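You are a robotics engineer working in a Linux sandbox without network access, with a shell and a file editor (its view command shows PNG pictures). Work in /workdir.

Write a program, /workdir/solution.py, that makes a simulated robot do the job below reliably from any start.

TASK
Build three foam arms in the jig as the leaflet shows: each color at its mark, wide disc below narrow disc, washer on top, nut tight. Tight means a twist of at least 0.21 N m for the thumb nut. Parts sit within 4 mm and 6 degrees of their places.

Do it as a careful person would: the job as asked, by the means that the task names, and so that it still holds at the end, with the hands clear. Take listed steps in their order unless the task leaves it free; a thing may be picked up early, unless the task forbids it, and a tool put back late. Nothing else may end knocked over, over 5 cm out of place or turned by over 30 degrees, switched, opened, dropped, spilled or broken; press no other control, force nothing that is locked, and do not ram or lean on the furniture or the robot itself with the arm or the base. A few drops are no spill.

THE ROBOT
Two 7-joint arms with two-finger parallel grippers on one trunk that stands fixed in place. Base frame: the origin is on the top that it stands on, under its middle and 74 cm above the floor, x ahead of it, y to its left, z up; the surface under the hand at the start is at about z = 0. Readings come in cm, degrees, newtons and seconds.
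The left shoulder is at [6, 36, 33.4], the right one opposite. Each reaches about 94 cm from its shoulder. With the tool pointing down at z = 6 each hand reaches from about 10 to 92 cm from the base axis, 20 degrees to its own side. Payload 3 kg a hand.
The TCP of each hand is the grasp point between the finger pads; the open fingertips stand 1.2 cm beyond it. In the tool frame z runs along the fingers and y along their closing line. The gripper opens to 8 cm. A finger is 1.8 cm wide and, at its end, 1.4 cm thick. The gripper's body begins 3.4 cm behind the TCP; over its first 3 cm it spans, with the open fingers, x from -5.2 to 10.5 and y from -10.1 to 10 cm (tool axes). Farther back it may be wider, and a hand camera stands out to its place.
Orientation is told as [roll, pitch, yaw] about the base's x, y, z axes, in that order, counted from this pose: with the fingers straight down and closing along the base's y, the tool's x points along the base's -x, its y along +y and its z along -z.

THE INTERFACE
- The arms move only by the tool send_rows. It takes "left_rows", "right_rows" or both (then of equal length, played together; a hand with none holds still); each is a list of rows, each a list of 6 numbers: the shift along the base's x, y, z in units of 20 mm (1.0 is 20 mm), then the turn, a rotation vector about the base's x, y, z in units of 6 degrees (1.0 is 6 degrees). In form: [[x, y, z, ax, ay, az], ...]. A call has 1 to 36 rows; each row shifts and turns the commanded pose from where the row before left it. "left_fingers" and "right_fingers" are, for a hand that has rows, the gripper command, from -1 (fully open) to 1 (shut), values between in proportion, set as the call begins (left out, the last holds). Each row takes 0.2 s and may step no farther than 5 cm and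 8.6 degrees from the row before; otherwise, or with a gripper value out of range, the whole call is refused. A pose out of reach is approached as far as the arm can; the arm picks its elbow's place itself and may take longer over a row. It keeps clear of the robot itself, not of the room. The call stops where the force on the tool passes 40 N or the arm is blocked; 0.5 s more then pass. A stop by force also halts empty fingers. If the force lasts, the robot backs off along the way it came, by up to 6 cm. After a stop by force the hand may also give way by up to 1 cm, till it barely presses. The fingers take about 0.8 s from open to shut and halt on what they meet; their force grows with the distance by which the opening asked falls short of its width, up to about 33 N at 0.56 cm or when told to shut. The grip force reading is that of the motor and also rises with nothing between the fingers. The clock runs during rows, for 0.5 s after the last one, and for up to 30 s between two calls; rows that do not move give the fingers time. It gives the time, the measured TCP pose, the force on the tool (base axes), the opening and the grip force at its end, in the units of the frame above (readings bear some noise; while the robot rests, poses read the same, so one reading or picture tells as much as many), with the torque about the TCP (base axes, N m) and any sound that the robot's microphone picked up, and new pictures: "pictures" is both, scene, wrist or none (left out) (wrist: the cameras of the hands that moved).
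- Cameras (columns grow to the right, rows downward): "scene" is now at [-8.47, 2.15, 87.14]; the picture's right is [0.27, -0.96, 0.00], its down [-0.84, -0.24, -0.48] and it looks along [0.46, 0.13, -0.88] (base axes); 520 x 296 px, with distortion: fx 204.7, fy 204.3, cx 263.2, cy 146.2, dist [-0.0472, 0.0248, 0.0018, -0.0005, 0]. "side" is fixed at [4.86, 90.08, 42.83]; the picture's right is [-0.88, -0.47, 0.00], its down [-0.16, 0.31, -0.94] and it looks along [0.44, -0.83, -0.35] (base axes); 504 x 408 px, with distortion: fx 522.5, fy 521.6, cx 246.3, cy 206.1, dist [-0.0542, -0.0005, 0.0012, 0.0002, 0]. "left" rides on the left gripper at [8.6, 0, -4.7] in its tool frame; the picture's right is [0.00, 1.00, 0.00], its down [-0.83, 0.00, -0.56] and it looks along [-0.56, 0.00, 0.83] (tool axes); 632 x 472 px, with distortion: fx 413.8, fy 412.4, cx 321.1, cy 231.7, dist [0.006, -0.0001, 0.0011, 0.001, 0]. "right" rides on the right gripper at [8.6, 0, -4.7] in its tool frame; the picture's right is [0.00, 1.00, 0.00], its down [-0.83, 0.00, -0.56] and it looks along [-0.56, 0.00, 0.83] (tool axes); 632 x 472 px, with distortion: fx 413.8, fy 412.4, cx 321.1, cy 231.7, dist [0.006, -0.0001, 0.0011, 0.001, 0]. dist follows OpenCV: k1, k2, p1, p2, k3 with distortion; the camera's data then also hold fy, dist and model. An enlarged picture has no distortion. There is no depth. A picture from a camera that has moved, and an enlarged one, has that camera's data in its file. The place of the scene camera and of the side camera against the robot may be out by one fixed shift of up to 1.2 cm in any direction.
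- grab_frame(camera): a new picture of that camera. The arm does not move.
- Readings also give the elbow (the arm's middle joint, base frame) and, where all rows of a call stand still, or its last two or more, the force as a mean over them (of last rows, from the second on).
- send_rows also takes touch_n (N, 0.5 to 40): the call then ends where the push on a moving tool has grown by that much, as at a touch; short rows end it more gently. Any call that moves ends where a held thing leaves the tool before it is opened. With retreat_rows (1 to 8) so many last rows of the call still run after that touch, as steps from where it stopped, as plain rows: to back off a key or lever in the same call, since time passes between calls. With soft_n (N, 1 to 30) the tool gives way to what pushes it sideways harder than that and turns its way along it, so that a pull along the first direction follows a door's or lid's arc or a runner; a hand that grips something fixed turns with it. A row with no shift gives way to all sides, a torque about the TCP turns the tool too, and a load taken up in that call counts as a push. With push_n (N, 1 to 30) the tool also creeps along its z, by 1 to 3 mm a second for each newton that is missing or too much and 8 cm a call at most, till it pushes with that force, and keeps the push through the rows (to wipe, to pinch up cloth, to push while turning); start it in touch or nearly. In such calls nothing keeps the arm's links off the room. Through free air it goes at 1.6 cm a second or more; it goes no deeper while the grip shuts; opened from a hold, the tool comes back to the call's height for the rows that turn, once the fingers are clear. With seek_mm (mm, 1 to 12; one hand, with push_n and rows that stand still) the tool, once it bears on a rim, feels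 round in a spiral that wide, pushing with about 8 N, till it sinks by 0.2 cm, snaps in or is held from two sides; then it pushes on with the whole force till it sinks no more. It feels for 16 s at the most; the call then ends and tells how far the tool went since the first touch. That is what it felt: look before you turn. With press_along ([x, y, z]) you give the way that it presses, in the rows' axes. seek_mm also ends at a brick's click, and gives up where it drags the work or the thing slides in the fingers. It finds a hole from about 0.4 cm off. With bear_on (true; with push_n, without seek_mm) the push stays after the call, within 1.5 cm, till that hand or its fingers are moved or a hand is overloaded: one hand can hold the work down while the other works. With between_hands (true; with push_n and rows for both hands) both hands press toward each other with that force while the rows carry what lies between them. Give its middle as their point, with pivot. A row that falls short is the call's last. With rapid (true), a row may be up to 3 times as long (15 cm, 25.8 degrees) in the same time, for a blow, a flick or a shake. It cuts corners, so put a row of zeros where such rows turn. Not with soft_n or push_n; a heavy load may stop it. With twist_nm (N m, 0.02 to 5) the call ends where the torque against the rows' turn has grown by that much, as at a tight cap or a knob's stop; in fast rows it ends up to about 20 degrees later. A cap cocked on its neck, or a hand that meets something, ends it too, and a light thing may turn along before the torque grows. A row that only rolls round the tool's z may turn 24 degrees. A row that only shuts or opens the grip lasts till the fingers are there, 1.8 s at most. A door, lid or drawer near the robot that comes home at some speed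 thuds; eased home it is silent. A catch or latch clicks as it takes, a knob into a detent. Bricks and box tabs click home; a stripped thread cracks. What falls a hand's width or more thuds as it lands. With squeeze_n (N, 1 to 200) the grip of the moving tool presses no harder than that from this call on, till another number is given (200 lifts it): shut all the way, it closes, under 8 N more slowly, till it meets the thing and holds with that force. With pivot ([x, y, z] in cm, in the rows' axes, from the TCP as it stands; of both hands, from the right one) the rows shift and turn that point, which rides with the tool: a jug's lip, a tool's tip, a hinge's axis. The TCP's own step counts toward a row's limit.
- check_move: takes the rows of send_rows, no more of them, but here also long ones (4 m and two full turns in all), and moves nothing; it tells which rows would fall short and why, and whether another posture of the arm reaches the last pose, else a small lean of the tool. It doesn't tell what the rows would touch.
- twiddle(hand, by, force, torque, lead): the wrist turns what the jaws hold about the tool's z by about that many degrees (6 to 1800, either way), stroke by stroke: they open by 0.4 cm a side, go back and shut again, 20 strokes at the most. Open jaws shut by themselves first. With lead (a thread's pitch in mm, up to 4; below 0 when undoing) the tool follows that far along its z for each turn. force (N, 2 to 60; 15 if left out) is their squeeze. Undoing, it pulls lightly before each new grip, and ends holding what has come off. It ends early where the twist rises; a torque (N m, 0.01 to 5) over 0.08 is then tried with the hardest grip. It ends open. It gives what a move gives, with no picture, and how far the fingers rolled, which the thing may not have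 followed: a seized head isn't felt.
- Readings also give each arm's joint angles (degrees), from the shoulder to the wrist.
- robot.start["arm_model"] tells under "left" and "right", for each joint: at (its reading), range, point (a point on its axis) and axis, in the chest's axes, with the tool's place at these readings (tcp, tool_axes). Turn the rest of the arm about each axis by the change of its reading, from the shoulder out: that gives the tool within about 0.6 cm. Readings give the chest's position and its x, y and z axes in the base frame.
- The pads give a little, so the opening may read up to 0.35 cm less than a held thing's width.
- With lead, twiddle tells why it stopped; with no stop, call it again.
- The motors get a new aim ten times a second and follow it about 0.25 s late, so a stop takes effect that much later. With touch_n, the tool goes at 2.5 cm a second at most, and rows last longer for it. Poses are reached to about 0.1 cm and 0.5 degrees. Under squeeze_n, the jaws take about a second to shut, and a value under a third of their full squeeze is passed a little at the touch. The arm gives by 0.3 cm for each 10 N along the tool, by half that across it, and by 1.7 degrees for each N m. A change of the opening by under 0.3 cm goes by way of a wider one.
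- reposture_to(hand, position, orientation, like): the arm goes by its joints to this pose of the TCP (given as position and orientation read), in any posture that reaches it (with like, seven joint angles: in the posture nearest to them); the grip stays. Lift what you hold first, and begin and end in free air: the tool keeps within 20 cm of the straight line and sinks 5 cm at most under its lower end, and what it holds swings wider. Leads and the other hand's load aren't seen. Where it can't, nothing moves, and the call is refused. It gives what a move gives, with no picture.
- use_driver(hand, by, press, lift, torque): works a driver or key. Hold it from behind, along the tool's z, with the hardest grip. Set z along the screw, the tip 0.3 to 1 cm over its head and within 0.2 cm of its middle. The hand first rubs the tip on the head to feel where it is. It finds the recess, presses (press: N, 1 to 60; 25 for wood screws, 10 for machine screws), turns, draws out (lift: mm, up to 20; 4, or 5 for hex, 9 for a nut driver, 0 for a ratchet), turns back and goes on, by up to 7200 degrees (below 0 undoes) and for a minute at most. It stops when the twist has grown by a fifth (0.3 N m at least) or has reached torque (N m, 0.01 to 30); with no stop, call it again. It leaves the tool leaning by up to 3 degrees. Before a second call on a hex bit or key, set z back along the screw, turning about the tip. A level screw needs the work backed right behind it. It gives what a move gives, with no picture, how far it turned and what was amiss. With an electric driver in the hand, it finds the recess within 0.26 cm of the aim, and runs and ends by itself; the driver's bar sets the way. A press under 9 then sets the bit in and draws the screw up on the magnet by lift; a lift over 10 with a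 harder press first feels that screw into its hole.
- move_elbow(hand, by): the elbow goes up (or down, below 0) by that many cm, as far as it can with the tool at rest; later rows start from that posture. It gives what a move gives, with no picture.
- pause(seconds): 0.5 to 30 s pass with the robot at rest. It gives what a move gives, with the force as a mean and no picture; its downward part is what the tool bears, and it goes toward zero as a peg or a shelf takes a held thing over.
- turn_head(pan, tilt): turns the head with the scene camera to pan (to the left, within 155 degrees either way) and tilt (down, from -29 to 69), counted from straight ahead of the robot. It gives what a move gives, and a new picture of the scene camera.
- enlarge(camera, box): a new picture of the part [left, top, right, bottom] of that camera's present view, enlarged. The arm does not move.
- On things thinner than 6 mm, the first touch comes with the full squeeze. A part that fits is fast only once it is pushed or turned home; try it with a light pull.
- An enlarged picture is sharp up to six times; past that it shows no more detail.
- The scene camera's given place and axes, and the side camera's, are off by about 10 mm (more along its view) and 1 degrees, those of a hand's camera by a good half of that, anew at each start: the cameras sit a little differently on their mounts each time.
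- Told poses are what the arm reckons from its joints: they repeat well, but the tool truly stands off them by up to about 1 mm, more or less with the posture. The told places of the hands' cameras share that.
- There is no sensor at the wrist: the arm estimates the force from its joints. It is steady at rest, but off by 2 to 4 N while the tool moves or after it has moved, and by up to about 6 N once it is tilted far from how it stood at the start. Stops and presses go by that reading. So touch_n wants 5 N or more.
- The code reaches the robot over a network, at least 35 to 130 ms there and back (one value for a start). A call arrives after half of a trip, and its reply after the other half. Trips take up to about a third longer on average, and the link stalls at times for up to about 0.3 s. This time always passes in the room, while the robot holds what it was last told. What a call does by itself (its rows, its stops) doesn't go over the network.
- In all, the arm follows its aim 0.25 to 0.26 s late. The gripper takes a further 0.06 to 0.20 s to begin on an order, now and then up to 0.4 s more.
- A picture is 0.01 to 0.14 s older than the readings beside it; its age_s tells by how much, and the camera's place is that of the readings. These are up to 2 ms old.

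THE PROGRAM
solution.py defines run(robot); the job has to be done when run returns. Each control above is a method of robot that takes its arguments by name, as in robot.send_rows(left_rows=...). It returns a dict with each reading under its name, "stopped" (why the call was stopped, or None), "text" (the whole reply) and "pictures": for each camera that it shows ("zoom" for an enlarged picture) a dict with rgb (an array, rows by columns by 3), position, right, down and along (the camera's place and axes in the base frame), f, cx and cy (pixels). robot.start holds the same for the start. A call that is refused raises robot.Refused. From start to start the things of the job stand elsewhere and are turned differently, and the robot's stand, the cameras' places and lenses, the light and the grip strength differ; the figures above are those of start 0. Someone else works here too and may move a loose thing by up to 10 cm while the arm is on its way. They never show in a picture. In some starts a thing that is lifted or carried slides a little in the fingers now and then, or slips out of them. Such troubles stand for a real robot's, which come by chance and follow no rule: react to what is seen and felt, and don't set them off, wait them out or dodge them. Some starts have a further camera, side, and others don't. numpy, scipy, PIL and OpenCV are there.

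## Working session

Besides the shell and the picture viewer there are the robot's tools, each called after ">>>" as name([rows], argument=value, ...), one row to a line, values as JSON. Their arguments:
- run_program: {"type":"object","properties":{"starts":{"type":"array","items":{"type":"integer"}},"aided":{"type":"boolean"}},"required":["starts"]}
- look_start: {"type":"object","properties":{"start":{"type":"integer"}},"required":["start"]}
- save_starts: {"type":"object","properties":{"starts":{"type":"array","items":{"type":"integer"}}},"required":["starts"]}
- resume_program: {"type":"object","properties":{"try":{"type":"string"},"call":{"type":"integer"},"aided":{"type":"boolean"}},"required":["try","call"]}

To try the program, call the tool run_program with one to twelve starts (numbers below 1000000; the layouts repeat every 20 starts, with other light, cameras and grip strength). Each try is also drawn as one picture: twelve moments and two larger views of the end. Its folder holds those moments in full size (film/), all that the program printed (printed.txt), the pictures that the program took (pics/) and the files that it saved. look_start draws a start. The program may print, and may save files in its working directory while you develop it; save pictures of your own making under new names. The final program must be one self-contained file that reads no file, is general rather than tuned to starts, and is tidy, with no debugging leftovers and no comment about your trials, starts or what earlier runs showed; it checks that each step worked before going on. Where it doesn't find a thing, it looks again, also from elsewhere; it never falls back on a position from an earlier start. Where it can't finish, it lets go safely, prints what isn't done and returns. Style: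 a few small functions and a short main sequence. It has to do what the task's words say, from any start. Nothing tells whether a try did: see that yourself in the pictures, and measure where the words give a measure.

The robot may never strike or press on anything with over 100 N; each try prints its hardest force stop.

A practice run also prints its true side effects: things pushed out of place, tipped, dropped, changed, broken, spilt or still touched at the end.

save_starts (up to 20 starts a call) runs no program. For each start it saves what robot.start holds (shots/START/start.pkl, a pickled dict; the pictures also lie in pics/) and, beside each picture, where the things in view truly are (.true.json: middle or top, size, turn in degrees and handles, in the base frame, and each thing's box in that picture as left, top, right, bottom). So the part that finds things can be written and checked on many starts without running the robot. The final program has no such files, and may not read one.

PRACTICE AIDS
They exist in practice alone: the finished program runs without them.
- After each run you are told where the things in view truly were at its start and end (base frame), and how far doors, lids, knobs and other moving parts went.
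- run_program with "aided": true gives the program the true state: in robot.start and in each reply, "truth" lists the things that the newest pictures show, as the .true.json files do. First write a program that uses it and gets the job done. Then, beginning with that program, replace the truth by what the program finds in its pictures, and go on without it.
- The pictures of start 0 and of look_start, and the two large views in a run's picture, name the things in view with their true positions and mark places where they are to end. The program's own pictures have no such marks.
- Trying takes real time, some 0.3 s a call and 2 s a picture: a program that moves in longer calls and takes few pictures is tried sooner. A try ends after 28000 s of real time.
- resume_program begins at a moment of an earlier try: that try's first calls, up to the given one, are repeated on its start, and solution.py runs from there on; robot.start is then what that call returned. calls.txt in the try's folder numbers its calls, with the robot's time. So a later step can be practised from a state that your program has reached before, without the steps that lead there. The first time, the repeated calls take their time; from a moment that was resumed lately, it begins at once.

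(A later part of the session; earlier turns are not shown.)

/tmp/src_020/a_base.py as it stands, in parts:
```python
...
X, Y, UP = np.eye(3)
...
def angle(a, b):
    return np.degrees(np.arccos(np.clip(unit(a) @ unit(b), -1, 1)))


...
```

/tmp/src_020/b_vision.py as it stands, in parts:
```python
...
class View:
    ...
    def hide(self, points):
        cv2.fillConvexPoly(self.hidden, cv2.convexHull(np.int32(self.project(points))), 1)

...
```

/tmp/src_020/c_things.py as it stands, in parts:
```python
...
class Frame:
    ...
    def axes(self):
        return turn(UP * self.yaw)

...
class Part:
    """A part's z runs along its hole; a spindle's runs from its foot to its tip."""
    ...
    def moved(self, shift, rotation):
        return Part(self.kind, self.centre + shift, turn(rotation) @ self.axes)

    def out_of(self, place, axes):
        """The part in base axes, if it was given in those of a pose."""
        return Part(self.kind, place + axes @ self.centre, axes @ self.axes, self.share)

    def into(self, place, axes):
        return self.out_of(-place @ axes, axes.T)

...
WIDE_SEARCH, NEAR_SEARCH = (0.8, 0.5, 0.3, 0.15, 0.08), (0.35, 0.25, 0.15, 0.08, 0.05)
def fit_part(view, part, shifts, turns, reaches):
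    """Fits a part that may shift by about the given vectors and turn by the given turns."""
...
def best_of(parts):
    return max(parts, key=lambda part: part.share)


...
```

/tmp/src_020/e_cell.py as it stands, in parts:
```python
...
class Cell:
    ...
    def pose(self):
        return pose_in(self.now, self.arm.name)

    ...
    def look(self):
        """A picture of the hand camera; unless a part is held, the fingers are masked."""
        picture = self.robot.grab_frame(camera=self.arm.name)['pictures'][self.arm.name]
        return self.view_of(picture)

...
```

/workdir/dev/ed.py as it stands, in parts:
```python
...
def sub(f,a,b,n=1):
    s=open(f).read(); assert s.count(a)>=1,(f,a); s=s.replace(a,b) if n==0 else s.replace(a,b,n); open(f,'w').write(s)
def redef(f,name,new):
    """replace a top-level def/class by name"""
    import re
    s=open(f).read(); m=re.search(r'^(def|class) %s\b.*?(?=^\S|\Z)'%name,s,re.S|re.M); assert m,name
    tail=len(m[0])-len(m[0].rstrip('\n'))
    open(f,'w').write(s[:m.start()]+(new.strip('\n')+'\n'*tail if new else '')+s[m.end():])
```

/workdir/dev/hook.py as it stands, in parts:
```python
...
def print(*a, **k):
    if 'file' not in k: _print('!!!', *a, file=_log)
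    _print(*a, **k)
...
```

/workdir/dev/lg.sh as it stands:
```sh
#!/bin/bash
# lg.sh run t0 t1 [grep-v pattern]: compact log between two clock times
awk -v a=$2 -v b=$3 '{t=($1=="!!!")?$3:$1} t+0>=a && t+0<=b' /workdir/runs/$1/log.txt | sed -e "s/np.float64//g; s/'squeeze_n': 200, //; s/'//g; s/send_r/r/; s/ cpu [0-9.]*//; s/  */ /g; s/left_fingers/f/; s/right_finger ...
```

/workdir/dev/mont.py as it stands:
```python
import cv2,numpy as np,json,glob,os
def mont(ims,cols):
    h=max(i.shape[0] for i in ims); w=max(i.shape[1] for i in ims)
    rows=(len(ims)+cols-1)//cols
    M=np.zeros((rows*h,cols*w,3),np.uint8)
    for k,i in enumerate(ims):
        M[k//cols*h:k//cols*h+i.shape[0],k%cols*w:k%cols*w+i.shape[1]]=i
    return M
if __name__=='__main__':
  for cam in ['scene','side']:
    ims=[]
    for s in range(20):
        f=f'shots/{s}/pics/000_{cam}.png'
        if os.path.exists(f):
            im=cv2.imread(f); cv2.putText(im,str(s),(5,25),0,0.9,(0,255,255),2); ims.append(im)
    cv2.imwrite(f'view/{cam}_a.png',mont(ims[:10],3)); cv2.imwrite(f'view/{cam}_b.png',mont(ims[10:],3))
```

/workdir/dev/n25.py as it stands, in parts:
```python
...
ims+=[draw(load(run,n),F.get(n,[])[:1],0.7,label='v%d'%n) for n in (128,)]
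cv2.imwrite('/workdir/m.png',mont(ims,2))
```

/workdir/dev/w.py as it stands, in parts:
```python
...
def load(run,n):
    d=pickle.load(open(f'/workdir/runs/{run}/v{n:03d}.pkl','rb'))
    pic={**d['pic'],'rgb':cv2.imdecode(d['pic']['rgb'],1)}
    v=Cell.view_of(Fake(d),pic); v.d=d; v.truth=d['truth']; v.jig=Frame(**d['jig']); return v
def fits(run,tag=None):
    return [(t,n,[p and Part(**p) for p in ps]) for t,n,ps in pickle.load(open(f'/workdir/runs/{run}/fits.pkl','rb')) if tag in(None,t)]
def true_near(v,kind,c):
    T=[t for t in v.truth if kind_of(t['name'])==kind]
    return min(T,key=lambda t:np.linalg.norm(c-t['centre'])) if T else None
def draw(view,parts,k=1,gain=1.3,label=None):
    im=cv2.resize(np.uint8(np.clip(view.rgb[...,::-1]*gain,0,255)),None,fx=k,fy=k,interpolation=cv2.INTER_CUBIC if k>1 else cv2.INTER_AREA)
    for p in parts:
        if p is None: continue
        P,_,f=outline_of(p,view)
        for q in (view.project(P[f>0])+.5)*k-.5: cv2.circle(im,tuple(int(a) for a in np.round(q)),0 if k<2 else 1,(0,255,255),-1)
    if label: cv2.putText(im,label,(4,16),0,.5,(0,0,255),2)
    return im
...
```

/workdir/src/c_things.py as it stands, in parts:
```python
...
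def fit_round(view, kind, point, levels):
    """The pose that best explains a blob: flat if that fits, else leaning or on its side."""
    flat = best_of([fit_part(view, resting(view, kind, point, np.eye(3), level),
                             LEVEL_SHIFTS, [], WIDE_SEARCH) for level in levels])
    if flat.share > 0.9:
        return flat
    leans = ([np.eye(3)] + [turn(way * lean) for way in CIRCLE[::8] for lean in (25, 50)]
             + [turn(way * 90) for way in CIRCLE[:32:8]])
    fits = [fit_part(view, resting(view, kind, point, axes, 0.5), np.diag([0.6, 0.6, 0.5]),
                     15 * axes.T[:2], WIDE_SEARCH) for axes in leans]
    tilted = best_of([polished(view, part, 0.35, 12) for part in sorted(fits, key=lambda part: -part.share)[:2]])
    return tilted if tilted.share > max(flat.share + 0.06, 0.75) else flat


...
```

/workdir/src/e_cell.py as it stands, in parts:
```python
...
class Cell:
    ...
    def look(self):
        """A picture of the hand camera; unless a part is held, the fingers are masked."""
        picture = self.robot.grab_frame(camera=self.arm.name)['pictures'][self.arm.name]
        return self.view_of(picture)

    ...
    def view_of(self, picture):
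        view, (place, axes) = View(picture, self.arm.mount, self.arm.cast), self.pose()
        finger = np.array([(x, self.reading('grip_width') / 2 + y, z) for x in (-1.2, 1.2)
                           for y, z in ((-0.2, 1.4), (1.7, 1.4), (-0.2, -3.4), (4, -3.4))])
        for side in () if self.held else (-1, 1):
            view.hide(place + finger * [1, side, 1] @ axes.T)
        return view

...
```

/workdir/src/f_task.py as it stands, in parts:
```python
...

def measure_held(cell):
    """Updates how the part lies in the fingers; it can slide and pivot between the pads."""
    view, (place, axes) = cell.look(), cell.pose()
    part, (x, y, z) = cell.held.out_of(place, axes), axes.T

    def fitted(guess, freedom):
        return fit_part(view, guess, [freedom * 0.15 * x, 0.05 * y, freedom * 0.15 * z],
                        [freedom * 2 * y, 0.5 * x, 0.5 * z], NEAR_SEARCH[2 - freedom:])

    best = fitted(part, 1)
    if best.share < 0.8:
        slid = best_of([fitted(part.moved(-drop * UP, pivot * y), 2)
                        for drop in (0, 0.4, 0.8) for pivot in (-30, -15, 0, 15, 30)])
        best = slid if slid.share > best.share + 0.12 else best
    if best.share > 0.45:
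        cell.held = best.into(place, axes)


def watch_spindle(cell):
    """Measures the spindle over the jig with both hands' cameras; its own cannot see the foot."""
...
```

```bash
cd /workdir
cat > dev/n28.py <<'E'
from w import *
def new(view,held,place,axes):
    part,(x,y,z)=held.out_of(place,axes),axes.T
    def fitted(guess, freedom):
        return fit_part(view, guess, [freedom * 0.15 * x, 0.05 * y, freedom * 0.15 * z],
                        [freedom * 2 * y, 0.5 * x, 0.5 * z], NEAR_SEARCH[2 - freedom:])
    first=best=fitted(part,1); slid=None
    if best.share<0.8:
        slid=best_of([fitted(part.moved(slide*x+drop*z,pivot*y),2) for slide in (0,-.6,.6,-1.2,1.2) for drop in (0,.4,.8) for pivot in (0,-15,15,-30,30)])
    return first,slid
for run in sys.argv[1:]:
    run=run.split('/')[-1]
    for t,n,ps in fits(run,'held'):
        if ps[0].share>0.86 or (run.endswith('45') and n>143): continue
        v=load(run,n); place,axes=v.d['pose']; held=Part(**v.d['held']); t0=time.time()
        first,slid=new(v,held,place,axes)
        if slid is None: continue
        T=true_near(v,held.kind,first.centre) if v.truth else None
        flag='SLID' if slid.share>first.share+.12 else 'near' if slid.share>first.share+.07 else 'LOW' if first.share<.55 else ''
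        if flag: print(flag,run,n,held.kind,'%.2f %.2f'%(first.share,slid.share),slid.into(place,axes).centre-held.centre,'piv %.0f'%angle(slid.axis,first.axis),*([first.centre-T['centre'],slid.centre-T['centre']] if T else []),'%.1fs'%(time.time()-t0),flush=True)
E
cd dev; (OMP_NUM_THREADS=1 python3 -u n28.py ../runs/019_start2* ../runs/019_start3[2679] > /tmp/a.txt 2>&1 &  OMP_NUM_THREADS=1 python3 -u n28.py ../runs/020_start* > /tmp/b.txt 2>&1; wait); cat /tmp/a.txt /tmp/b.txt | cut -c1-150
```

```text
SLID 019_start21 67 spindle 0.19 0.51 [-0.03  0.07  0.11] piv 3 [0.04 0.1  0.06] [0.09 0.14 0.  ] 2.1s
SLID 019_start21 87 spindle 0.26 0.51 [-0.68  0.06  0.2 ] piv 2 [0.02 0.18 0.12] [ 0.06  0.17 -0.58] 2.1s
SLID 019_start24 114 narrow pink disc 0.57 0.83 [-0.26 -0.11  0.27] piv 3 [ 0.02 -0.09  0.  ] [ 0.28 -0.21 -0.28] 1.0s
SLID 019_start24 132 washer 0.54 0.75 [-0.52 -0.16  0.7 ] piv 9 [-0.09 -0.01  0.01] [ 0.4  -0.23 -0.66] 1.1s
SLID 019_start24 138 nut 0.74 0.89 [-0.47  0.02  0.35] piv 1 [0.04 0.06 0.03] [-0.15  0.55 -0.37] 1.2s
SLID 019_start25 61 spindle 0.63 0.76 [ 0.12  0.11 -0.1 ] piv 1 [-0.03  0.14  0.14] [0.01 0.06 0.2 ] 2.7s
near 019_start25 69 spindle 0.49 0.56 [0.07 0.09 0.06] piv 0 [ 0.05  0.2  -0.  ] [0.05 0.19 0.12] 2.2s
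SLID 019_start25 71 spindle 0.33 0.49 [-1.38  0.02  0.56] piv 3 [-0.09  0.12  0.12] [-0.04  0.39 -1.35] 2.4s
SLID 019_start25 81 spindle 0.26 0.53 [-0.13  0.08  0.1 ] piv 1 [-0.05  0.16  0.02] [-0.01  0.14 -0.05] 2.0s
SLID 019_start26 71 spindle 0.55 0.68 [-0.05 -0.06 -0.05] piv 1 [-0.04  0.21 -0.07] [-0.06  0.14 -0.06] 2.0s
SLID 019_start29 80 spindle 0.51 0.89 [-0.13 -0.02  0.58] piv 5 [-0.17 -0.46  0.4 ] [-0.03 -0.08  0.12] 2.1s
SLID 019_start29 117 narrow blue disc 0.63 0.85 [-0.26 -0.05  0.35] piv 3 [-0.05  0.14 -0.06] [ 0.08 -0.08 -0.32] 0.9s
near 019_start29 182 nut 0.76 0.86 [-0.55  0.01  0.44] piv 4 [-0.04 -0.19 -0.02] [ 0.17  0.18 -0.39] 0.9s
SLID 019_start32 64 spindle 0.79 0.94 [ 0.08 -0.01 -0.04] piv 1 [-0.03  0.06  0.12] [-0.02  0.08  0.1 ] 2.0s
SLID 019_start32 72 spindle 0.68 0.85 [-0.07  0.02  0.07] piv 5 [ 0.08 -0.01  0.14] [0.06 0.02 0.13] 2.1s
SLID 019_start36 62 spindle 0.33 0.72 [0.1  0.15 0.01] piv 0 [-0.04 -0.08  0.16] [ 0.09 -0.08  0.23] 2.0s
SLID 019_start36 82 spindle 0.25 0.42 [-0.04  0.02  0.03] piv 14 [-0.14 -0.1   0.09] [-0.13 -0.08  0.05] 1.7s
SLID 019_start37 79 spindle 0.33 0.45 [-0.72  0.04  0.67] piv 13 [-0.14  0.03  0.13] [ 0.04  0.56 -0.73] 1.8s
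SLID 019_start39 121 narrow pink disc 0.52 0.76 [-0.62 -0.09  0.62] piv 6 [ 0.04  0.03 -0.08] [-0.5   0.29 -0.68] 1.1s
near 019_start39 173 nut 0.67 0.77 [-0.55  0.02  0.46] piv 1 [-0.07 -0.    0.04] [ 0.47 -0.16 -0.43] 1.2s
near 019_start39 174 nut 0.74 0.86 [ 0.25 -0.03 -0.21] piv 0 [ 0.01 -0.04  0.09] [0.08 0.17 0.25] 1.1s
near 020_start40 55 spindle 0.79 0.89 [0.01 0.02 0.23] piv 1 2.2s
near 020_start40 56 spindle 0.75 0.86 [0.05 0.09 0.2 ] piv 2 2.1s
SLID 020_start40 60 spindle 0.64 0.78 [ 0.52  0.12 -0.25] piv 0 2.1s
SLID 020_start42 70 spindle 0.42 0.68 [-0.44 -0.07 -0.1 ] piv 1 2.2s
near 020_start42 72 spindle 0.56 0.65 [-0.63  0.   -0.15] piv 27 2.0s
SLID 020_start42 74 spindle 0.63 0.76 [ 0.18 -0.   -0.23] piv 16 2.2s
near 020_start42 254 nut 0.65 0.76 [-0.26  0.06  0.14] piv 1 1.1s
SLID 020_start44 68 spindle 0.33 0.59 [-0.6   0.01 -0.15] piv 15 2.1s
near 020_start44 70 spindle 0.57 0.67 [-0.49 -0.06 -0.26] piv 1 2.1s
near 020_start44 72 spindle 0.53 0.62 [-1.11 -0.05 -0.05] piv 1 2.1s
near 020_start44 74 spindle 0.50 0.59 [-0.53 -0.1   0.35] piv 16 2.1s
SLID 020_start45 142 wide green disc 0.46 0.89 [-0.83 -0.06  0.08] piv 1 1.0s
SLID 020_start47 65 spindle 0.33 0.75 [ 0.14  0.14 -0.03] piv 1 2.0s
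SLID 020_start47 67 spindle 0.25 0.54 [-1.35  0.03  0.22] piv 16 2.2s
SLID 020_start47 77 spindle 0.31 0.45 [-0.15  0.05  0.47] piv 29 2.1s
SLID 020_start47 85 spindle 0.32 0.48 [-0.23  0.07  0.43] piv 3 2.3s
near 020_start47 87 spindle 0.24 0.34 [-0.76  0.07  0.8 ] piv 2 2.1s
SLID 020_start47 128 washer 0.21 0.60 [-1.49 -0.01  0.19] piv 1 1.2s
SLID 020_start48 163 nut 0.69 0.91 [-0.49 -0.02  0.36] piv 1 1.1s
near 020_start48 164 nut 0.77 0.88 [-0.63 -0.03  0.45] piv 1 1.1s
SLID 020_start50 135 washer 0.28 0.82 [-0.08 -0.04  0.35] piv 0 1.1s
near 020_start50 147 nut 0.70 0.79 [-0.32 -0.06  0.19] piv 2 0.8s
SLID 020_start50 148 nut 0.66 0.83 [-0.36 -0.01  0.1 ] piv 2 0.9s
near 020_start50 155 nut 0.74 0.86 [-0.26  0.01  0.05] piv 1 0.9s
SLID 020_start50 161 nut 0.72 0.87 [-0.17 -0.07  0.13] piv 1 0.9s
SLID 020_start50 162 nut 0.67 0.80 [-0.37  0.01  0.17] piv 3 1.1s
SLID 020_start52 63 spindle 0.21 0.51 [-1.26 -0.03  1.06] piv 1 2.1s
SLID 020_start52 71 spindle 0.21 0.85 [-0.07  0.12  0.08] piv 1 2.1s
SLID 020_start52 73 spindle 0.29 0.55 [-0.49  0.03  0.42] piv 3 2.0s
SLID 020_start52 83 spindle 0.27 0.49 [-0.38  0.02  0.34] piv 0 2.0s
SLID 020_start52 164 nut 0.61 0.75 [-0.65  0.03  0.67] piv 9 1.1s
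near 020_start52 165 nut 0.65 0.73 [-0.6  -0.05  0.76] piv 10 1.1s
SLID 020_start53 135 washer 0.63 0.79 [-0.31 -0.02  0.14] piv 1 0.9s
near 020_start54 68 spindle 0.76 0.88 [ 0.07  0.06 -0.07] piv 0 1.8s
near 020_start54 70 spindle 0.76 0.87 [ 0.06  0.06 -0.09] piv 0 1.8s
SLID 020_start54 76 spindle 0.73 0.89 [-0.01  0.04  0.25] piv 2 1.6s
SLID 020_start57 67 spindle 0.27 0.62 [-0.09  0.11  0.15] piv 3 1.6s
SLID 020_start57 75 spindle 0.35 0.49 [0.46 0.06 0.59] piv 2 1.7s
SLID 020_start57 77 spindle 0.27 0.44 [-0.51  0.05  0.52] piv 17 1.7s
SLID 020_start57 82 spindle 0.25 0.50 [-0.02  0.04  0.19] piv 3 1.8s
SLID 020_start57 83 spindle 0.69 0.83 [ 0.37 -0.01 -0.26] piv 3 1.7s
SLID 020_start57 87 spindle 0.18 0.46 [-0.66  0.06  0.86] piv 1 1.7s
near 020_start57 152 washer 0.75 0.84 [-0.43 -0.1   0.46] piv 6 0.9s
SLID 020_start57 153 washer 0.69 0.84 [-0.44  0.    0.43] piv 5 0.9s
SLID 020_start57 184 nut 0.61 0.79 [ 0.19  0.07 -0.1 ] piv 1 0.9s
SLID 020_start59 57 spindle 0.21 0.72 [ 0.03 -0.09  0.51] piv 4 1.8s
near 020_start59 62 spindle 0.79 0.91 [-0.01  0.03 -0.06] piv 0 1.8s
SLID 020_start59 68 spindle 0.59 0.87 [0.07 0.01 0.47] piv 2 1.8s
SLID 020_start59 74 spindle 0.67 0.83 [ 0.1  -0.01 -0.11] piv 3 1.8s
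SLID 020_start59 102 spindle 0.78 0.91 [-0.13  0.04  0.11] piv 3 1.8s
```

```bash
cd /workdir/dev && cat > n29.py <<'E'
exec(open('n28.py').read().split('for run in')[0])
ims=[]
for run,n in (('019_start24',114),('019_start24',132),('019_start24',138),('020_start57',153)):
    v=load(run,n); place,axes=v.d['pose']; held=Part(**v.d['held'])
    first,slid=new(v,held,place,axes)
    for p in (first,slid):
        im=draw(v,[p],2,gain=1.6)[560:944,300:1000]; cv2.putText(im,'%s %d %.2f'%(run,n,p.share),(4,16),0,.6,(0,0,255),2); ims.append(im)
cv2.imwrite('/workdir/m.png',mont(ims,2))
E
OMP_NUM_THREADS=1 python3 n29.py
```

```text
(no output)
```

View /workdir/m.png

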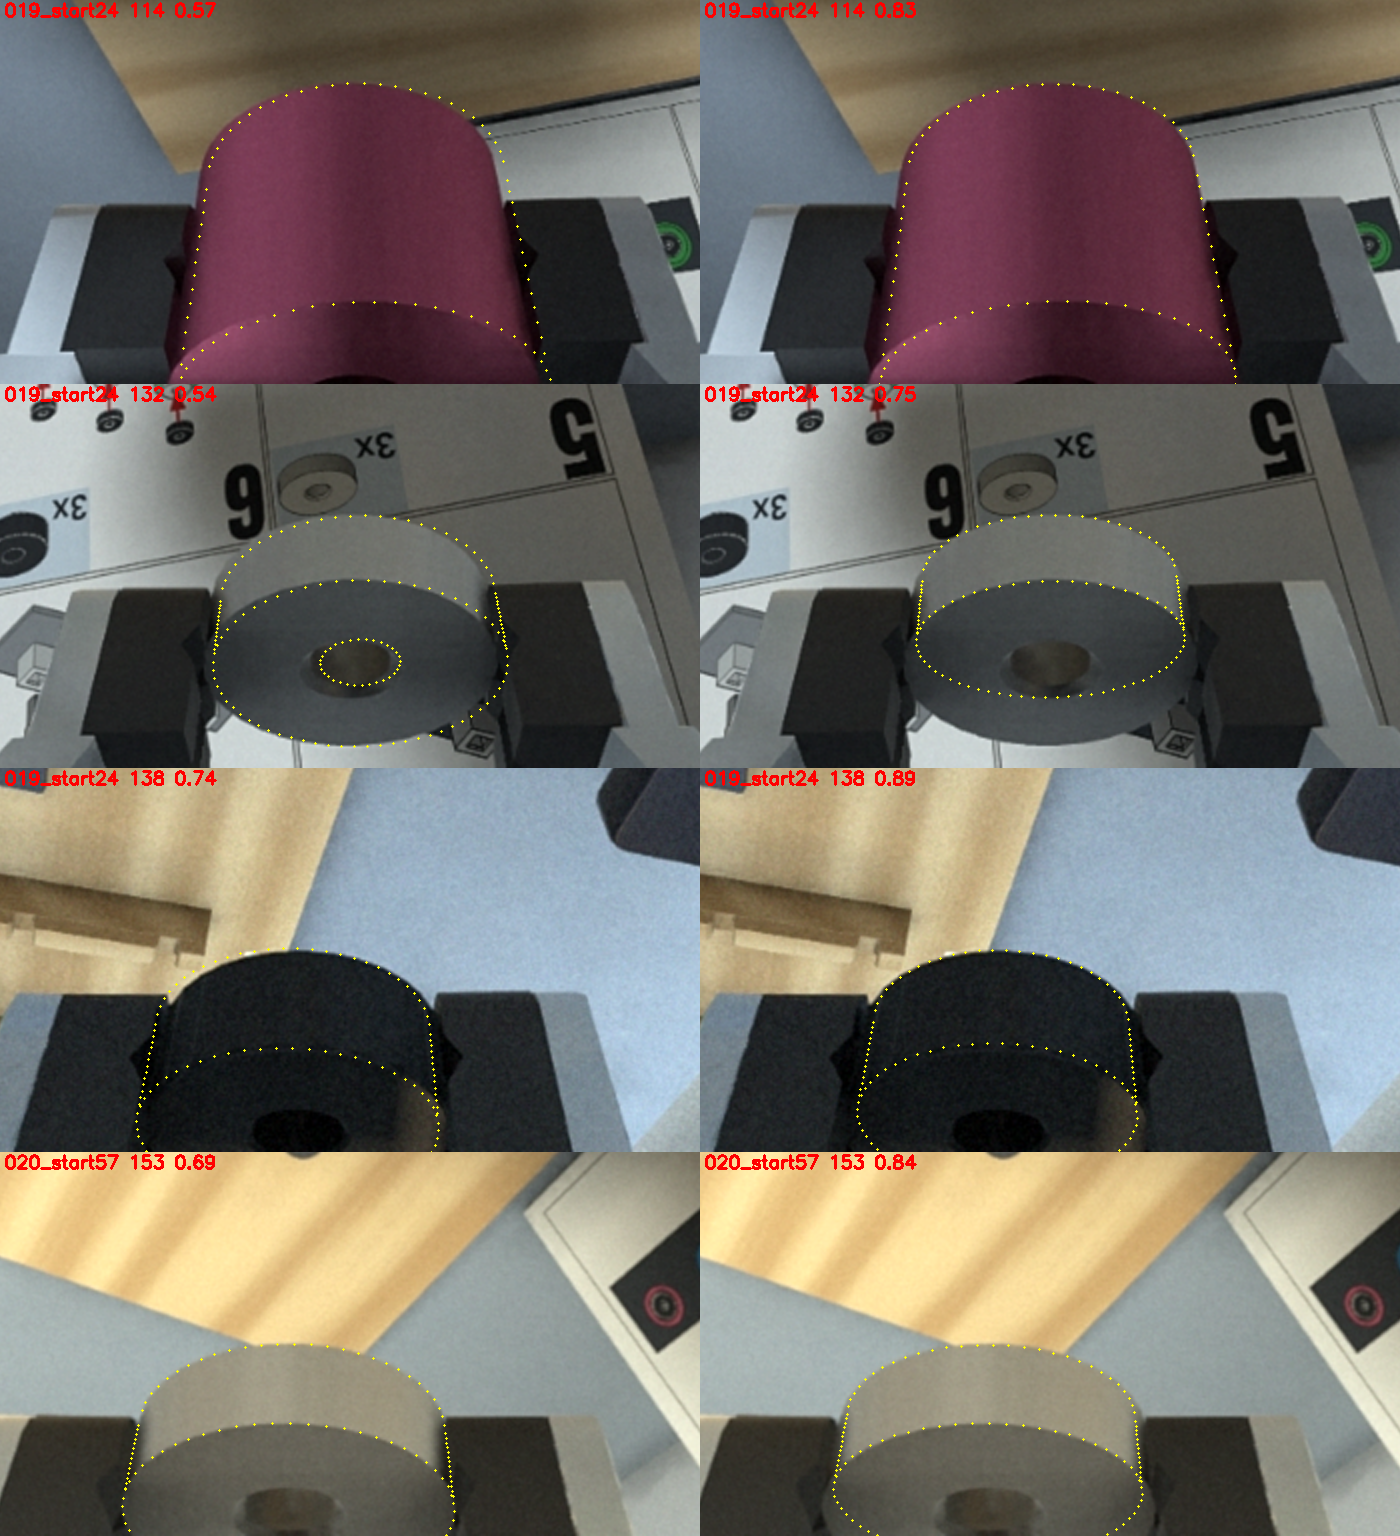

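```bash
cd /workdir/dev && cat > n30.py <<'E'
from w import *
def mask(view,place,axes,w,m):
    finger=np.array([(x,w/2+y,z) for x in(-1.2,1.2) for y,z in((-m,1.4),(1.7,1.4),(-m,-3.4),(4,-3.4))])
    for side in(-1,1): view.hide(place+finger*[1,side,1]@axes.T)
def fitted(view,guess,axes,freedom,sy):
    x,y,z=axes.T
    return fit_part(view, guess, [freedom * 0.15 * x, sy * y, freedom * 0.15 * z],
                        [freedom * 2 * y, 0.5 * x, 0.5 * z], NEAR_SEARCH[2 - freedom:])
if __name__=='__main__':
  R={}
  for run in sys.argv[1:]:
    run=run.split('/')[-1]
    for t,n,ps in fits(run,'held'):
        if ps[0].kind=='spindle': continue
        for var in ((None,.05),(.2,.05),(.2,.1),(.4,.1)):
            v=load(run,n); place,axes=v.d['pose']; held=Part(**v.d['held'])
            T=true_near(v,held.kind,held.out_of(place,axes).centre)
            if T is None: continue
            if var[0]: mask(v,place,axes,v.d['width'],var[0])
            p=fitted(v,held.out_of(place,axes),axes,1,var[1])
            e=(p.centre-T['centre'])@axes
            if np.linalg.norm(e)<.6: R.setdefault((held.kind.split()[-1],var),[]).append([*e,p.share])
  for k in sorted(R,key=str):
    a=np.array(R[k]); print(k,len(a),'mean',a.mean(0),'sd',a[:,:3].std(0),'share q',np.percentile(a[:,3],[0,3,10,50]))
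E
OMP_NUM_THREADS=1 python3 -u n30.py ../runs/019_start2* ../runs/019_start3[679] ../runs/016_start{2,4,8,17}
```

```text
('disc', (0.2, 0.05)) 173 mean [ 0.01 -0.01 -0.01  0.98] sd [0.07 0.07 0.05] share q [0.5  0.83 0.95 1.  ]
('disc', (0.2, 0.1)) 173 mean [ 0.01 -0.02 -0.01  0.99] sd [0.07 0.07 0.05] share q [0.71 0.89 0.96 1.  ]
('disc', (0.4, 0.1)) 173 mean [ 0.01 -0.02 -0.01  0.99] sd [0.07 0.07 0.05] share q [0.7  0.88 0.96 1.  ]
('disc', (None, 0.05)) 173 mean [ 0.03 -0.01 -0.03  0.96] sd [0.07 0.07 0.06] share q [0.52 0.8  0.89 0.98]
('nut', (0.2, 0.05)) 97 mean [-0.03 -0.01 -0.01  0.87] sd [0.07 0.06 0.04] share q [0.49 0.67 0.79 0.88]
('nut', (0.2, 0.1)) 97 mean [-0.03 -0.01 -0.01  0.89] sd [0.07 0.07 0.04] share q [0.71 0.78 0.8  0.89]
('nut', (0.4, 0.1)) 97 mean [-0.03 -0.01 -0.01  0.89] sd [0.07 0.07 0.04] share q [0.69 0.78 0.81 0.9 ]
('nut', (None, 0.05)) 97 mean [-0.03 -0.01 -0.01  0.84] sd [0.08 0.06 0.05] share q [0.55 0.7  0.76 0.85]
('washer', (0.2, 0.05)) 95 mean [ 0.02 -0.03 -0.03  0.89] sd [0.08 0.06 0.07] share q [0.16 0.45 0.81 0.94]
('washer', (0.2, 0.1)) 95 mean [ 0.02 -0.04 -0.03  0.91] sd [0.08 0.07 0.07] share q [0.16 0.63 0.84 0.94]
('washer', (0.4, 0.1)) 95 mean [ 0.02 -0.04 -0.03  0.91] sd [0.09 0.07 0.06] share q [0.22 0.6  0.84 0.93]
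('washer', (None, 0.05)) 95 mean [-0.   -0.03 -0.02  0.84] sd [0.09 0.07 0.07] share q [0.25 0.52 0.75 0.87]
```

```bash
cd /workdir/dev && cat > n31.py <<'E'
from n30 import *
rng=np.random.default_rng(0)
def measure(v,part,axes):
    x,y,z=axes.T
    first=best=fitted(v,part,axes,1,.1)
    if best.share<0.8:
        slid=best_of([fitted(v,part.moved(slide*x+drop*z,pivot*y),axes,2,.1) for slide in (0,-.6,.6,-1.2,1.2) for drop in (0,.5) for pivot in (0,-15,15,-30,30)])
        if slid.share>best.share+.12: best=slid
    return first,best
R={}
for run in sys.argv[1:]:
    run=run.split('/')[-1]
    for t,n,ps in fits(run,'held'):
        if ps[0].kind=='spindle': continue
        v=load(run,n); place,axes=v.d['pose']; held=Part(**v.d['held']); part=held.out_of(place,axes)
        T=true_near(v,held.kind,part.centre)
        if T is None or np.linalg.norm(part.centre-T['centre'])>.5: continue
        mask(v,place,axes,v.d['width'],.2)
        first,best=measure(v,part,axes)
        if best is not first or best.share<.6: print('FALSE?',run,n,held.kind,'%.2f %.2f'%(first.share,best.share),(first.centre-T['centre'])@axes,(best.centre-T['centre'])@axes,flush=True)
        if n%2: continue
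        d=np.array([rng.uniform(-1,1),0,rng.uniform(-.2,.5)]); pv=rng.choice([0,0,rng.uniform(-20,20)])
        first,best=measure(v,part.moved(-axes@d,-pv*axes[:,1]),axes); e=(best.centre-T['centre'])@axes
        R.setdefault(held.kind.split()[-1],[]).append([np.hypot(e[0],e[2]),angle(best.axis,part.axis)])
        if np.hypot(e[0],e[2])>.3: print('   miss',run,n,held.kind,d,'%.0f'%pv,'%.2f %.2f'%(first.share,best.share),e,flush=True)
for k,a in R.items(): print(k,len(a),np.percentile(a,[50,90,97],axis=0).T.ravel())
E
(OMP_NUM_THREADS=1 python3 -u n31.py ../runs/019_start2[12345]  ../runs/016_start{2,4} > /tmp/a.txt 2>&1 &  OMP_NUM_THREADS=1 python3 -u n31.py ../runs/019_start2[69] ../runs/019_start3[679] ../runs/016_start{8,17} > /tmp/b.txt 2>&1; wait); cat /tmp/a.txt /tmp/b.txt | cut -c1-150
```

```text
   miss 019_start23 110 narrow pink disc [0.46 0.   0.23] 0 0.23 0.77 [-0.14 -0.19  0.31]
   miss 019_start23 116 washer [ 0.44  0.   -0.19] 0 0.86 0.86 [-0.4  -0.17  0.26]
FALSE? 019_start23 123 washer 0.70 0.94 [ 0.17 -0.16 -0.1 ] [ 0.03 -0.17  0.05]
   miss 019_start25 98 wide pink disc [-0.21  0.    0.44] 0 0.97 0.97 [ 0.17 -0.03 -0.28]
   miss 016_start2 220 wide pink disc [0.35 0.   0.02] 0 0.02 1.00 [-0.22  0.04  0.28]
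FALSE? 016_start2 258 washer 0.16 0.97 [-0.07 -0.05 -0.32] [-0.03 -0.02 -0.03]
   miss 016_start2 270 nut [0.99 0.   0.35] 0 0.52 0.85 [-0.25  0.08  0.2 ]
FALSE? 016_start4 269 washer 0.31 0.98 [ 0.14  0.04 -0.32] [ 0.02  0.05 -0.05]
   miss 016_start4 282 nut [ 0.17  0.   -0.17] 0 0.81 0.81 [-0.31  0.14  0.17]
disc 42 [0.1  0.27 0.34 0.56 1.58 2.24]
washer 21 [0.08 0.21 0.33 0.38 0.72 1.12]
nut 27 [0.1  0.28 0.33 0.45 1.75 2.67]
   miss 019_start26 206 nut [-0.28  0.    0.2 ] -7 0.37 0.80 [-0.42 -0.13  0.28]
   miss 019_start29 100 wide blue disc [0.67 0.   0.35] -10 0.08 1.00 [ 0.41 -0.02 -0.18]
   miss 019_start29 198 nut [-0.17  0.    0.31] 8 0.57 0.86 [ 0.29  0.01 -0.23]
   miss 019_start29 202 nut [ 0.94  0.   -0.19] 0 0.50 0.89 [-0.32  0.04  0.04]
   miss 019_start29 204 nut [ 0.91  0.   -0.1 ] 19 0.70 0.84 [-0.38  0.03  0.05]
   miss 019_start36 116 wide pink disc [0.08 0.   0.11] 17 0.29 0.71 [ 0.27 -0.02 -0.16]
   miss 019_start36 128 narrow blue disc [ 0.44  0.   -0.19] 0 0.95 0.95 [-0.21  0.01  0.28]
   miss 019_start37 90 wide blue disc [-0.19  0.    0.44] 0 0.97 0.97 [ 0.24 -0.02 -0.27]
   miss 019_start39 88 wide green disc [-0.72  0.    0.27] 9 0.28 0.95 [ 0.19 -0.14 -0.24]
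   miss 019_start39 116 narrow blue disc [-0.61  0.    0.2 ] 4 0.14 1.00 [ 0.45 -0.09 -0.36]
FALSE? 019_start39 166 washer 0.20 0.83 [-0.15 -0.1  -0.09] [ 0.21 -0.13 -0.08]
FALSE? 016_start8 296 washer 0.70 0.91 [-0.3  -0.01  0.22] [-0.17  0.   -0.01]
   miss 016_start17 230 washer [-0.65  0.    0.27] 0 0.80 0.80 [ 0.55 -0.12 -0.47]
   miss 016_start17 236 washer [-0.34  0.    0.46] 0 0.96 0.96 [ 0.21  0.   -0.24]
disc 45 [0.1  0.31 0.42 0.39 2.37 3.55]
washer 27 [0.11 0.19 0.41 0.33 2.52 3.15]
nut 26 [0.1  0.34 0.41 0.46 2.07 3.13]
```

```bash
cd /workdir && cat dev/ed.py && cat > /tmp/e1.py <<'E'
import sys; sys.path.insert(0,'/workdir/dev')
from ed import *
sub(Ee,'''        """A picture of the hand camera; unless a part is held, the fingers are masked."""''',
       '''        """A picture of the hand camera, with the fingers masked unless they hold a spindle."""''')
sub(Ee,'''        for side in () if self.held else (-1, 1):''','''        for side in () if self.held and self.held.kind == 'spindle' else (-1, 1):''')
sub(C,'''    if flat.share > 0.9:
        return flat''','''    if flat.share > (0.9 if len(levels) > 1 else 0.78):  # away from an edge, parts seldom lean
        return flat''')
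redef(F,'''
def measure_held(cell):
    """Updates how the part lies in the fingers; it can slide and pivot between the pads."""
    view, (place, axes) = cell.look(), cell.pose()
    part, (x, y, z) = cell.held.out_of(place, axes), axes.T
    is_round = part.kind != 'spindle'

    def fitted(guess, freedom):
        return fit_part(view, guess, [freedom * 0.15 * x, (0.1 if is_round else 0.05) * y, freedom * 0.15 * z],
                        [freedom * 2 * y, 0.5 * x, 0.5 * z], NEAR_SEARCH[2 - freedom:])

    best = fitted(part, 1)
    if best.share < 0.8:
        slides = itertools.product((0, -0.6, 0.6, -1.2, 1.2) if is_round else [0], (0, 0.4, 0.8), range(-30, 31, 15))
        slid = best_of([fitted(part.moved(aside * x - drop * UP, pivot * y), 2) for aside, drop, pivot in slides])
        best = slid if slid.share > best.share + 0.12 else best
    if best.share > 0.45:
        cell.held = best.into(place, axes)
''')
E
grep -n "def redef" -A14 dev/ed.py | head -0
```

```text
A,B,C,D,Ee,F=['/workdir/src/'+x for x in('a_base.py','b_vision.py','c_things.py','d_arm.py','e_cell.py','f_task.py')]
def sub(f,a,b,n=1):
    s=open(f).read(); assert s.count(a)>=1,(f,a); s=s.replace(a,b) if n==0 else s.replace(a,b,n); open(f,'w').write(s)
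def redef(f,name,new):
    """replace a top-level def/class by name"""
    import re
    s=open(f).read(); m=re.search(r'^(def|class) %s\b.*?(?=^\S|\Z)'%name,s,re.S|re.M); assert m,name
    tail=len(m[0])-len(m[0].rstrip('\n'))
    open(f,'w').write(s[:m.start()]+(new.strip('\n')+'\n'*tail if new else '')+s[m.end():])
```

```bash
cd /workdir && for s in runs/020_start* runs/019_start2*; do echo -n "${s:11}: "; grep -E "watch_spindle" $s/log.txt | sed -E 's/.* sh 0?([0-9.]+) .*/\1/' | tr '\n' ' '; echo; done; W=150 bash dev/lg.sh 020_start42 120 185 | grep -E "held|watch|=====|!!!|refit"
```

```text
art40: .85 .88 .79 .88 .92 .81 .63 .90 .83 
art42: .84 .89 .77 .58 .56 .76 .78 .83 .89 .75 
art44: .81 .88 .78 .59 .57 .53 .50 .89 .89 .73 
art45: .85 .91 .81 .82 .83 .87 .79 .82 .87 .78 
art47: .71 .83 .81 .50 .79 .83 .80 .86 .81 .76 
art48: .89 .90 .78 .87 .91 .82 .93 .88 .82 
art50: .88 .90 .80 .83 .85 .73 .92 .90 .75 
art52: .80 .86 .58 .75 .88 .56 .85 .86 .60 
art53: .82 .89 .78 .84 .89 .80 .81 .86 .78 
art54: .87 .86 .77 .83 .92 .81 .95 .88 .80 
art57: .73 .70 .75 .82 .83 .74 .60 .84 .81 
art59: .88 .90 .81 .87 .89 .94 .90 .84 .90 .88 .87 .94 .89 .86 .90 .90 .81 .83 .89 .80 
art21: .86 .87 .78 .85 .91 .80 .85 .87 .49 
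art22: .86 .88 .80 .88 .88 .75 .84 .90 .77 
art23: .87 .89 .80 .84 .90 .80 .93 .89 .76 
art24: .83 .90 .78 .77 .85 .71 .90 .89 .72 
art25: .86 .89 .80 .80 .91 .48 .86 .90 .83 
art26: .81 .86 .80 .78 .89 .79 .80 .85 .75 
art29: .88 .88 .78 .86 .93 .82 .59 .90 .92 .87 .81 
 122.4 refit v67 spindle [25.44 24.94 3.64] tilt 89.8 sh 0.92 moved [-0.02 -0.05 0.11]
 123.8 refit v68 spindle [25.49 24.96 3.65] tilt 89.8 sh 0.95 moved [0.04 0.01 0.01]
 129.9 held v69 spindle [28.03 24.48 23.8 ] tilt 88.5 sh 0.83 intool [0.72 0.03 0.27] [ 0.99 0. -0.11]
 135.1 held v70 spindle [31.05 0.36 29.25] tilt 17.1 sh 0.58 intool [ 0.37 -0.04 0.73] [ 0.92 -0. -0.4 ]
 135.1 watch_spindle v71 spindle [31.05 0.36 29.25] tilt 17.1 sh 0.58 intool [ 0.37 -0.04 0.73] [ 0.92 -0. -0.4 ] [-0.91 0.41]
 137.2 held v72 spindle [30.9 0.03 29.08] tilt 0.5 sh 0.56 intool [ 0.41 -0.04 0.72] [ 0.91 -0. -0.4 ]
 137.2 watch_spindle v73 spindle [30.9 0.03 29.08] tilt 0.5 sh 0.56 intool [ 0.41 -0.04 0.72] [ 0.91 -0. -0.4 ] [-0.91 0.41]
 139.2 held v74 spindle [30.89 -0.22 14.22] tilt 15.4 sh 0.76 intool [ 0.59 -0.05 0.49] [ 0.99 -0.01 -0.15]
 139.2 watch_spindle v75 spindle [30.84 -0.24 14.44] tilt 19.1 sh 0.76 intool [ 0.77 -0.08 0.36] [ 1. -0. -0.08] [-0.91 0.41]
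 146.7 held v76 spindle [30.92 0.01 10.18] tilt 1.8 sh 0.89 intool [ 0.81 -0.07 0.35] [ 0.99 -0. -0.11]
 146.7 watch_spindle v77 spindle [30.92 0.07 10.11] tilt 0.1 sh 0.78 intool [ 0.75 -0.09 0.41] [ 1. -0. -0.08] [-0.91 0.41]
 151.3 ===== pink spindle call 136
 158.6 refit v79 spindle [18.96 24.92 3.66] tilt 89.8 sh 0.94 moved [-0. -0.08 0.06]
 159.9 refit v80 spindle [18.96 24.93 3.67] tilt 89.7 sh 0.92 moved [-0. 0.02 0. ]
 166.4 held v81 spindle [21.33 23.87 23.62] tilt 88.7 sh 0.87 intool [0.69 0.03 0.3 ] [ 0.98 -0. -0.19]
!!! At 180 s: the spindle lay badly in the fingers.
 180.8 ===== pink spindle call 153
```

```bash
cd /workdir; W=150 bash dev/lg.sh 020_start44 120 160 | grep -E "held|watch|=====|!!!|refit|push_n" | head -20; cd dev && cat > n25.py <<'E'
from w import *
ims=[]
for run,ns in (('020_start42',(69,70,71)),('020_start44',(68,69,73))):
    F={n:ps for t,n,ps in fits(run)}
    ims+=[draw(load(run,n),F.get(n,[])[:1],0.75,label='v%d'%n) for n in ns]
cv2.imwrite('/workdir/m.png',mont(ims,3))
E
OMP_NUM_THREADS=1 python3 n25.py
```

```text
 124.7 refit v65 spindle [19. 24.91 3.63] tilt 89.7 sh 0.95 moved [-0.02 -0.04 -0.01]
 126.1 refit v66 spindle [19.01 24.92 3.6 ] tilt 89.6 sh 0.87 moved [ 0.02 0. -0.04]
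 132.8 held v67 spindle [21.51 23.86 23.78] tilt 88.8 sh 0.90 intool [ 0.72 -0. 0.14] [ 0.98 -0.01 -0.19]
 138.1 held v68 spindle [31.15 0.25 29.16] tilt 0.9 sh 0.59 intool [0.28 0.01 0.61] [ 0.98 -0.01 -0.18]
 138.1 watch_spindle v69 spindle [31.15 0.25 29.16] tilt 0.9 sh 0.59 intool [0.28 0.01 0.61] [ 0.98 -0.01 -0.18] [-0.91 0.4 ]
 139.6 held v70 spindle [30.99 -0.05 29.18] tilt 0.3 sh 0.57 intool [0.29 0.05 0.61] [ 0.98 -0.01 -0.18]
 139.6 watch_spindle v71 spindle [30.99 -0.05 29.18] tilt 0.3 sh 0.57 intool [0.29 0.05 0.61] [ 0.98 -0.01 -0.18] [-0.91 0.4 ]
 141.7 held v72 spindle [31.05 -0.1 13.9 ] tilt 0.2 sh 0.53 intool [0.27 0.07 0.65] [ 0.98 -0.01 -0.18]
 141.7 watch_spindle v73 spindle [31.05 -0.1 13.9 ] tilt 0.2 sh 0.53 intool [0.27 0.07 0.65] [ 0.98 -0.01 -0.18] [-0.91 0.4 ]
 146.5 #126 r r 10 {push_n: 14} [30.71, -0.6, 11.81] F [-3.4, -3.5, 13.3] Mz -0.13 w 2.05
 149.1 #127 r r 10 {push_n: 14} [30.71, -0.61, 11.81] F [-1.9, -3.3, 12.2] Mz -0.19 w 2.05
 156.1 #128 r r 3 {push_n: 12, seek_mm: 4} [30.83, -0.33, 9.41] F [-1.1, -2.9, 1.0] Mz -0.08 w 2.05 the right tool went since the first touch: [0.14, 
 156.1 held v74 spindle [31.17 0.29 9.57] tilt 1.9 sh 0.50 intool [0.25 0.07 0.67] [ 0.99 -0.01 -0.17]
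 156.1 watch_spindle v75 spindle [31.17 0.29 9.57] tilt 1.9 sh 0.50 intool [0.25 0.07 0.67] [ 0.99 -0.01 -0.17] [-0.91 0.4 ]
```

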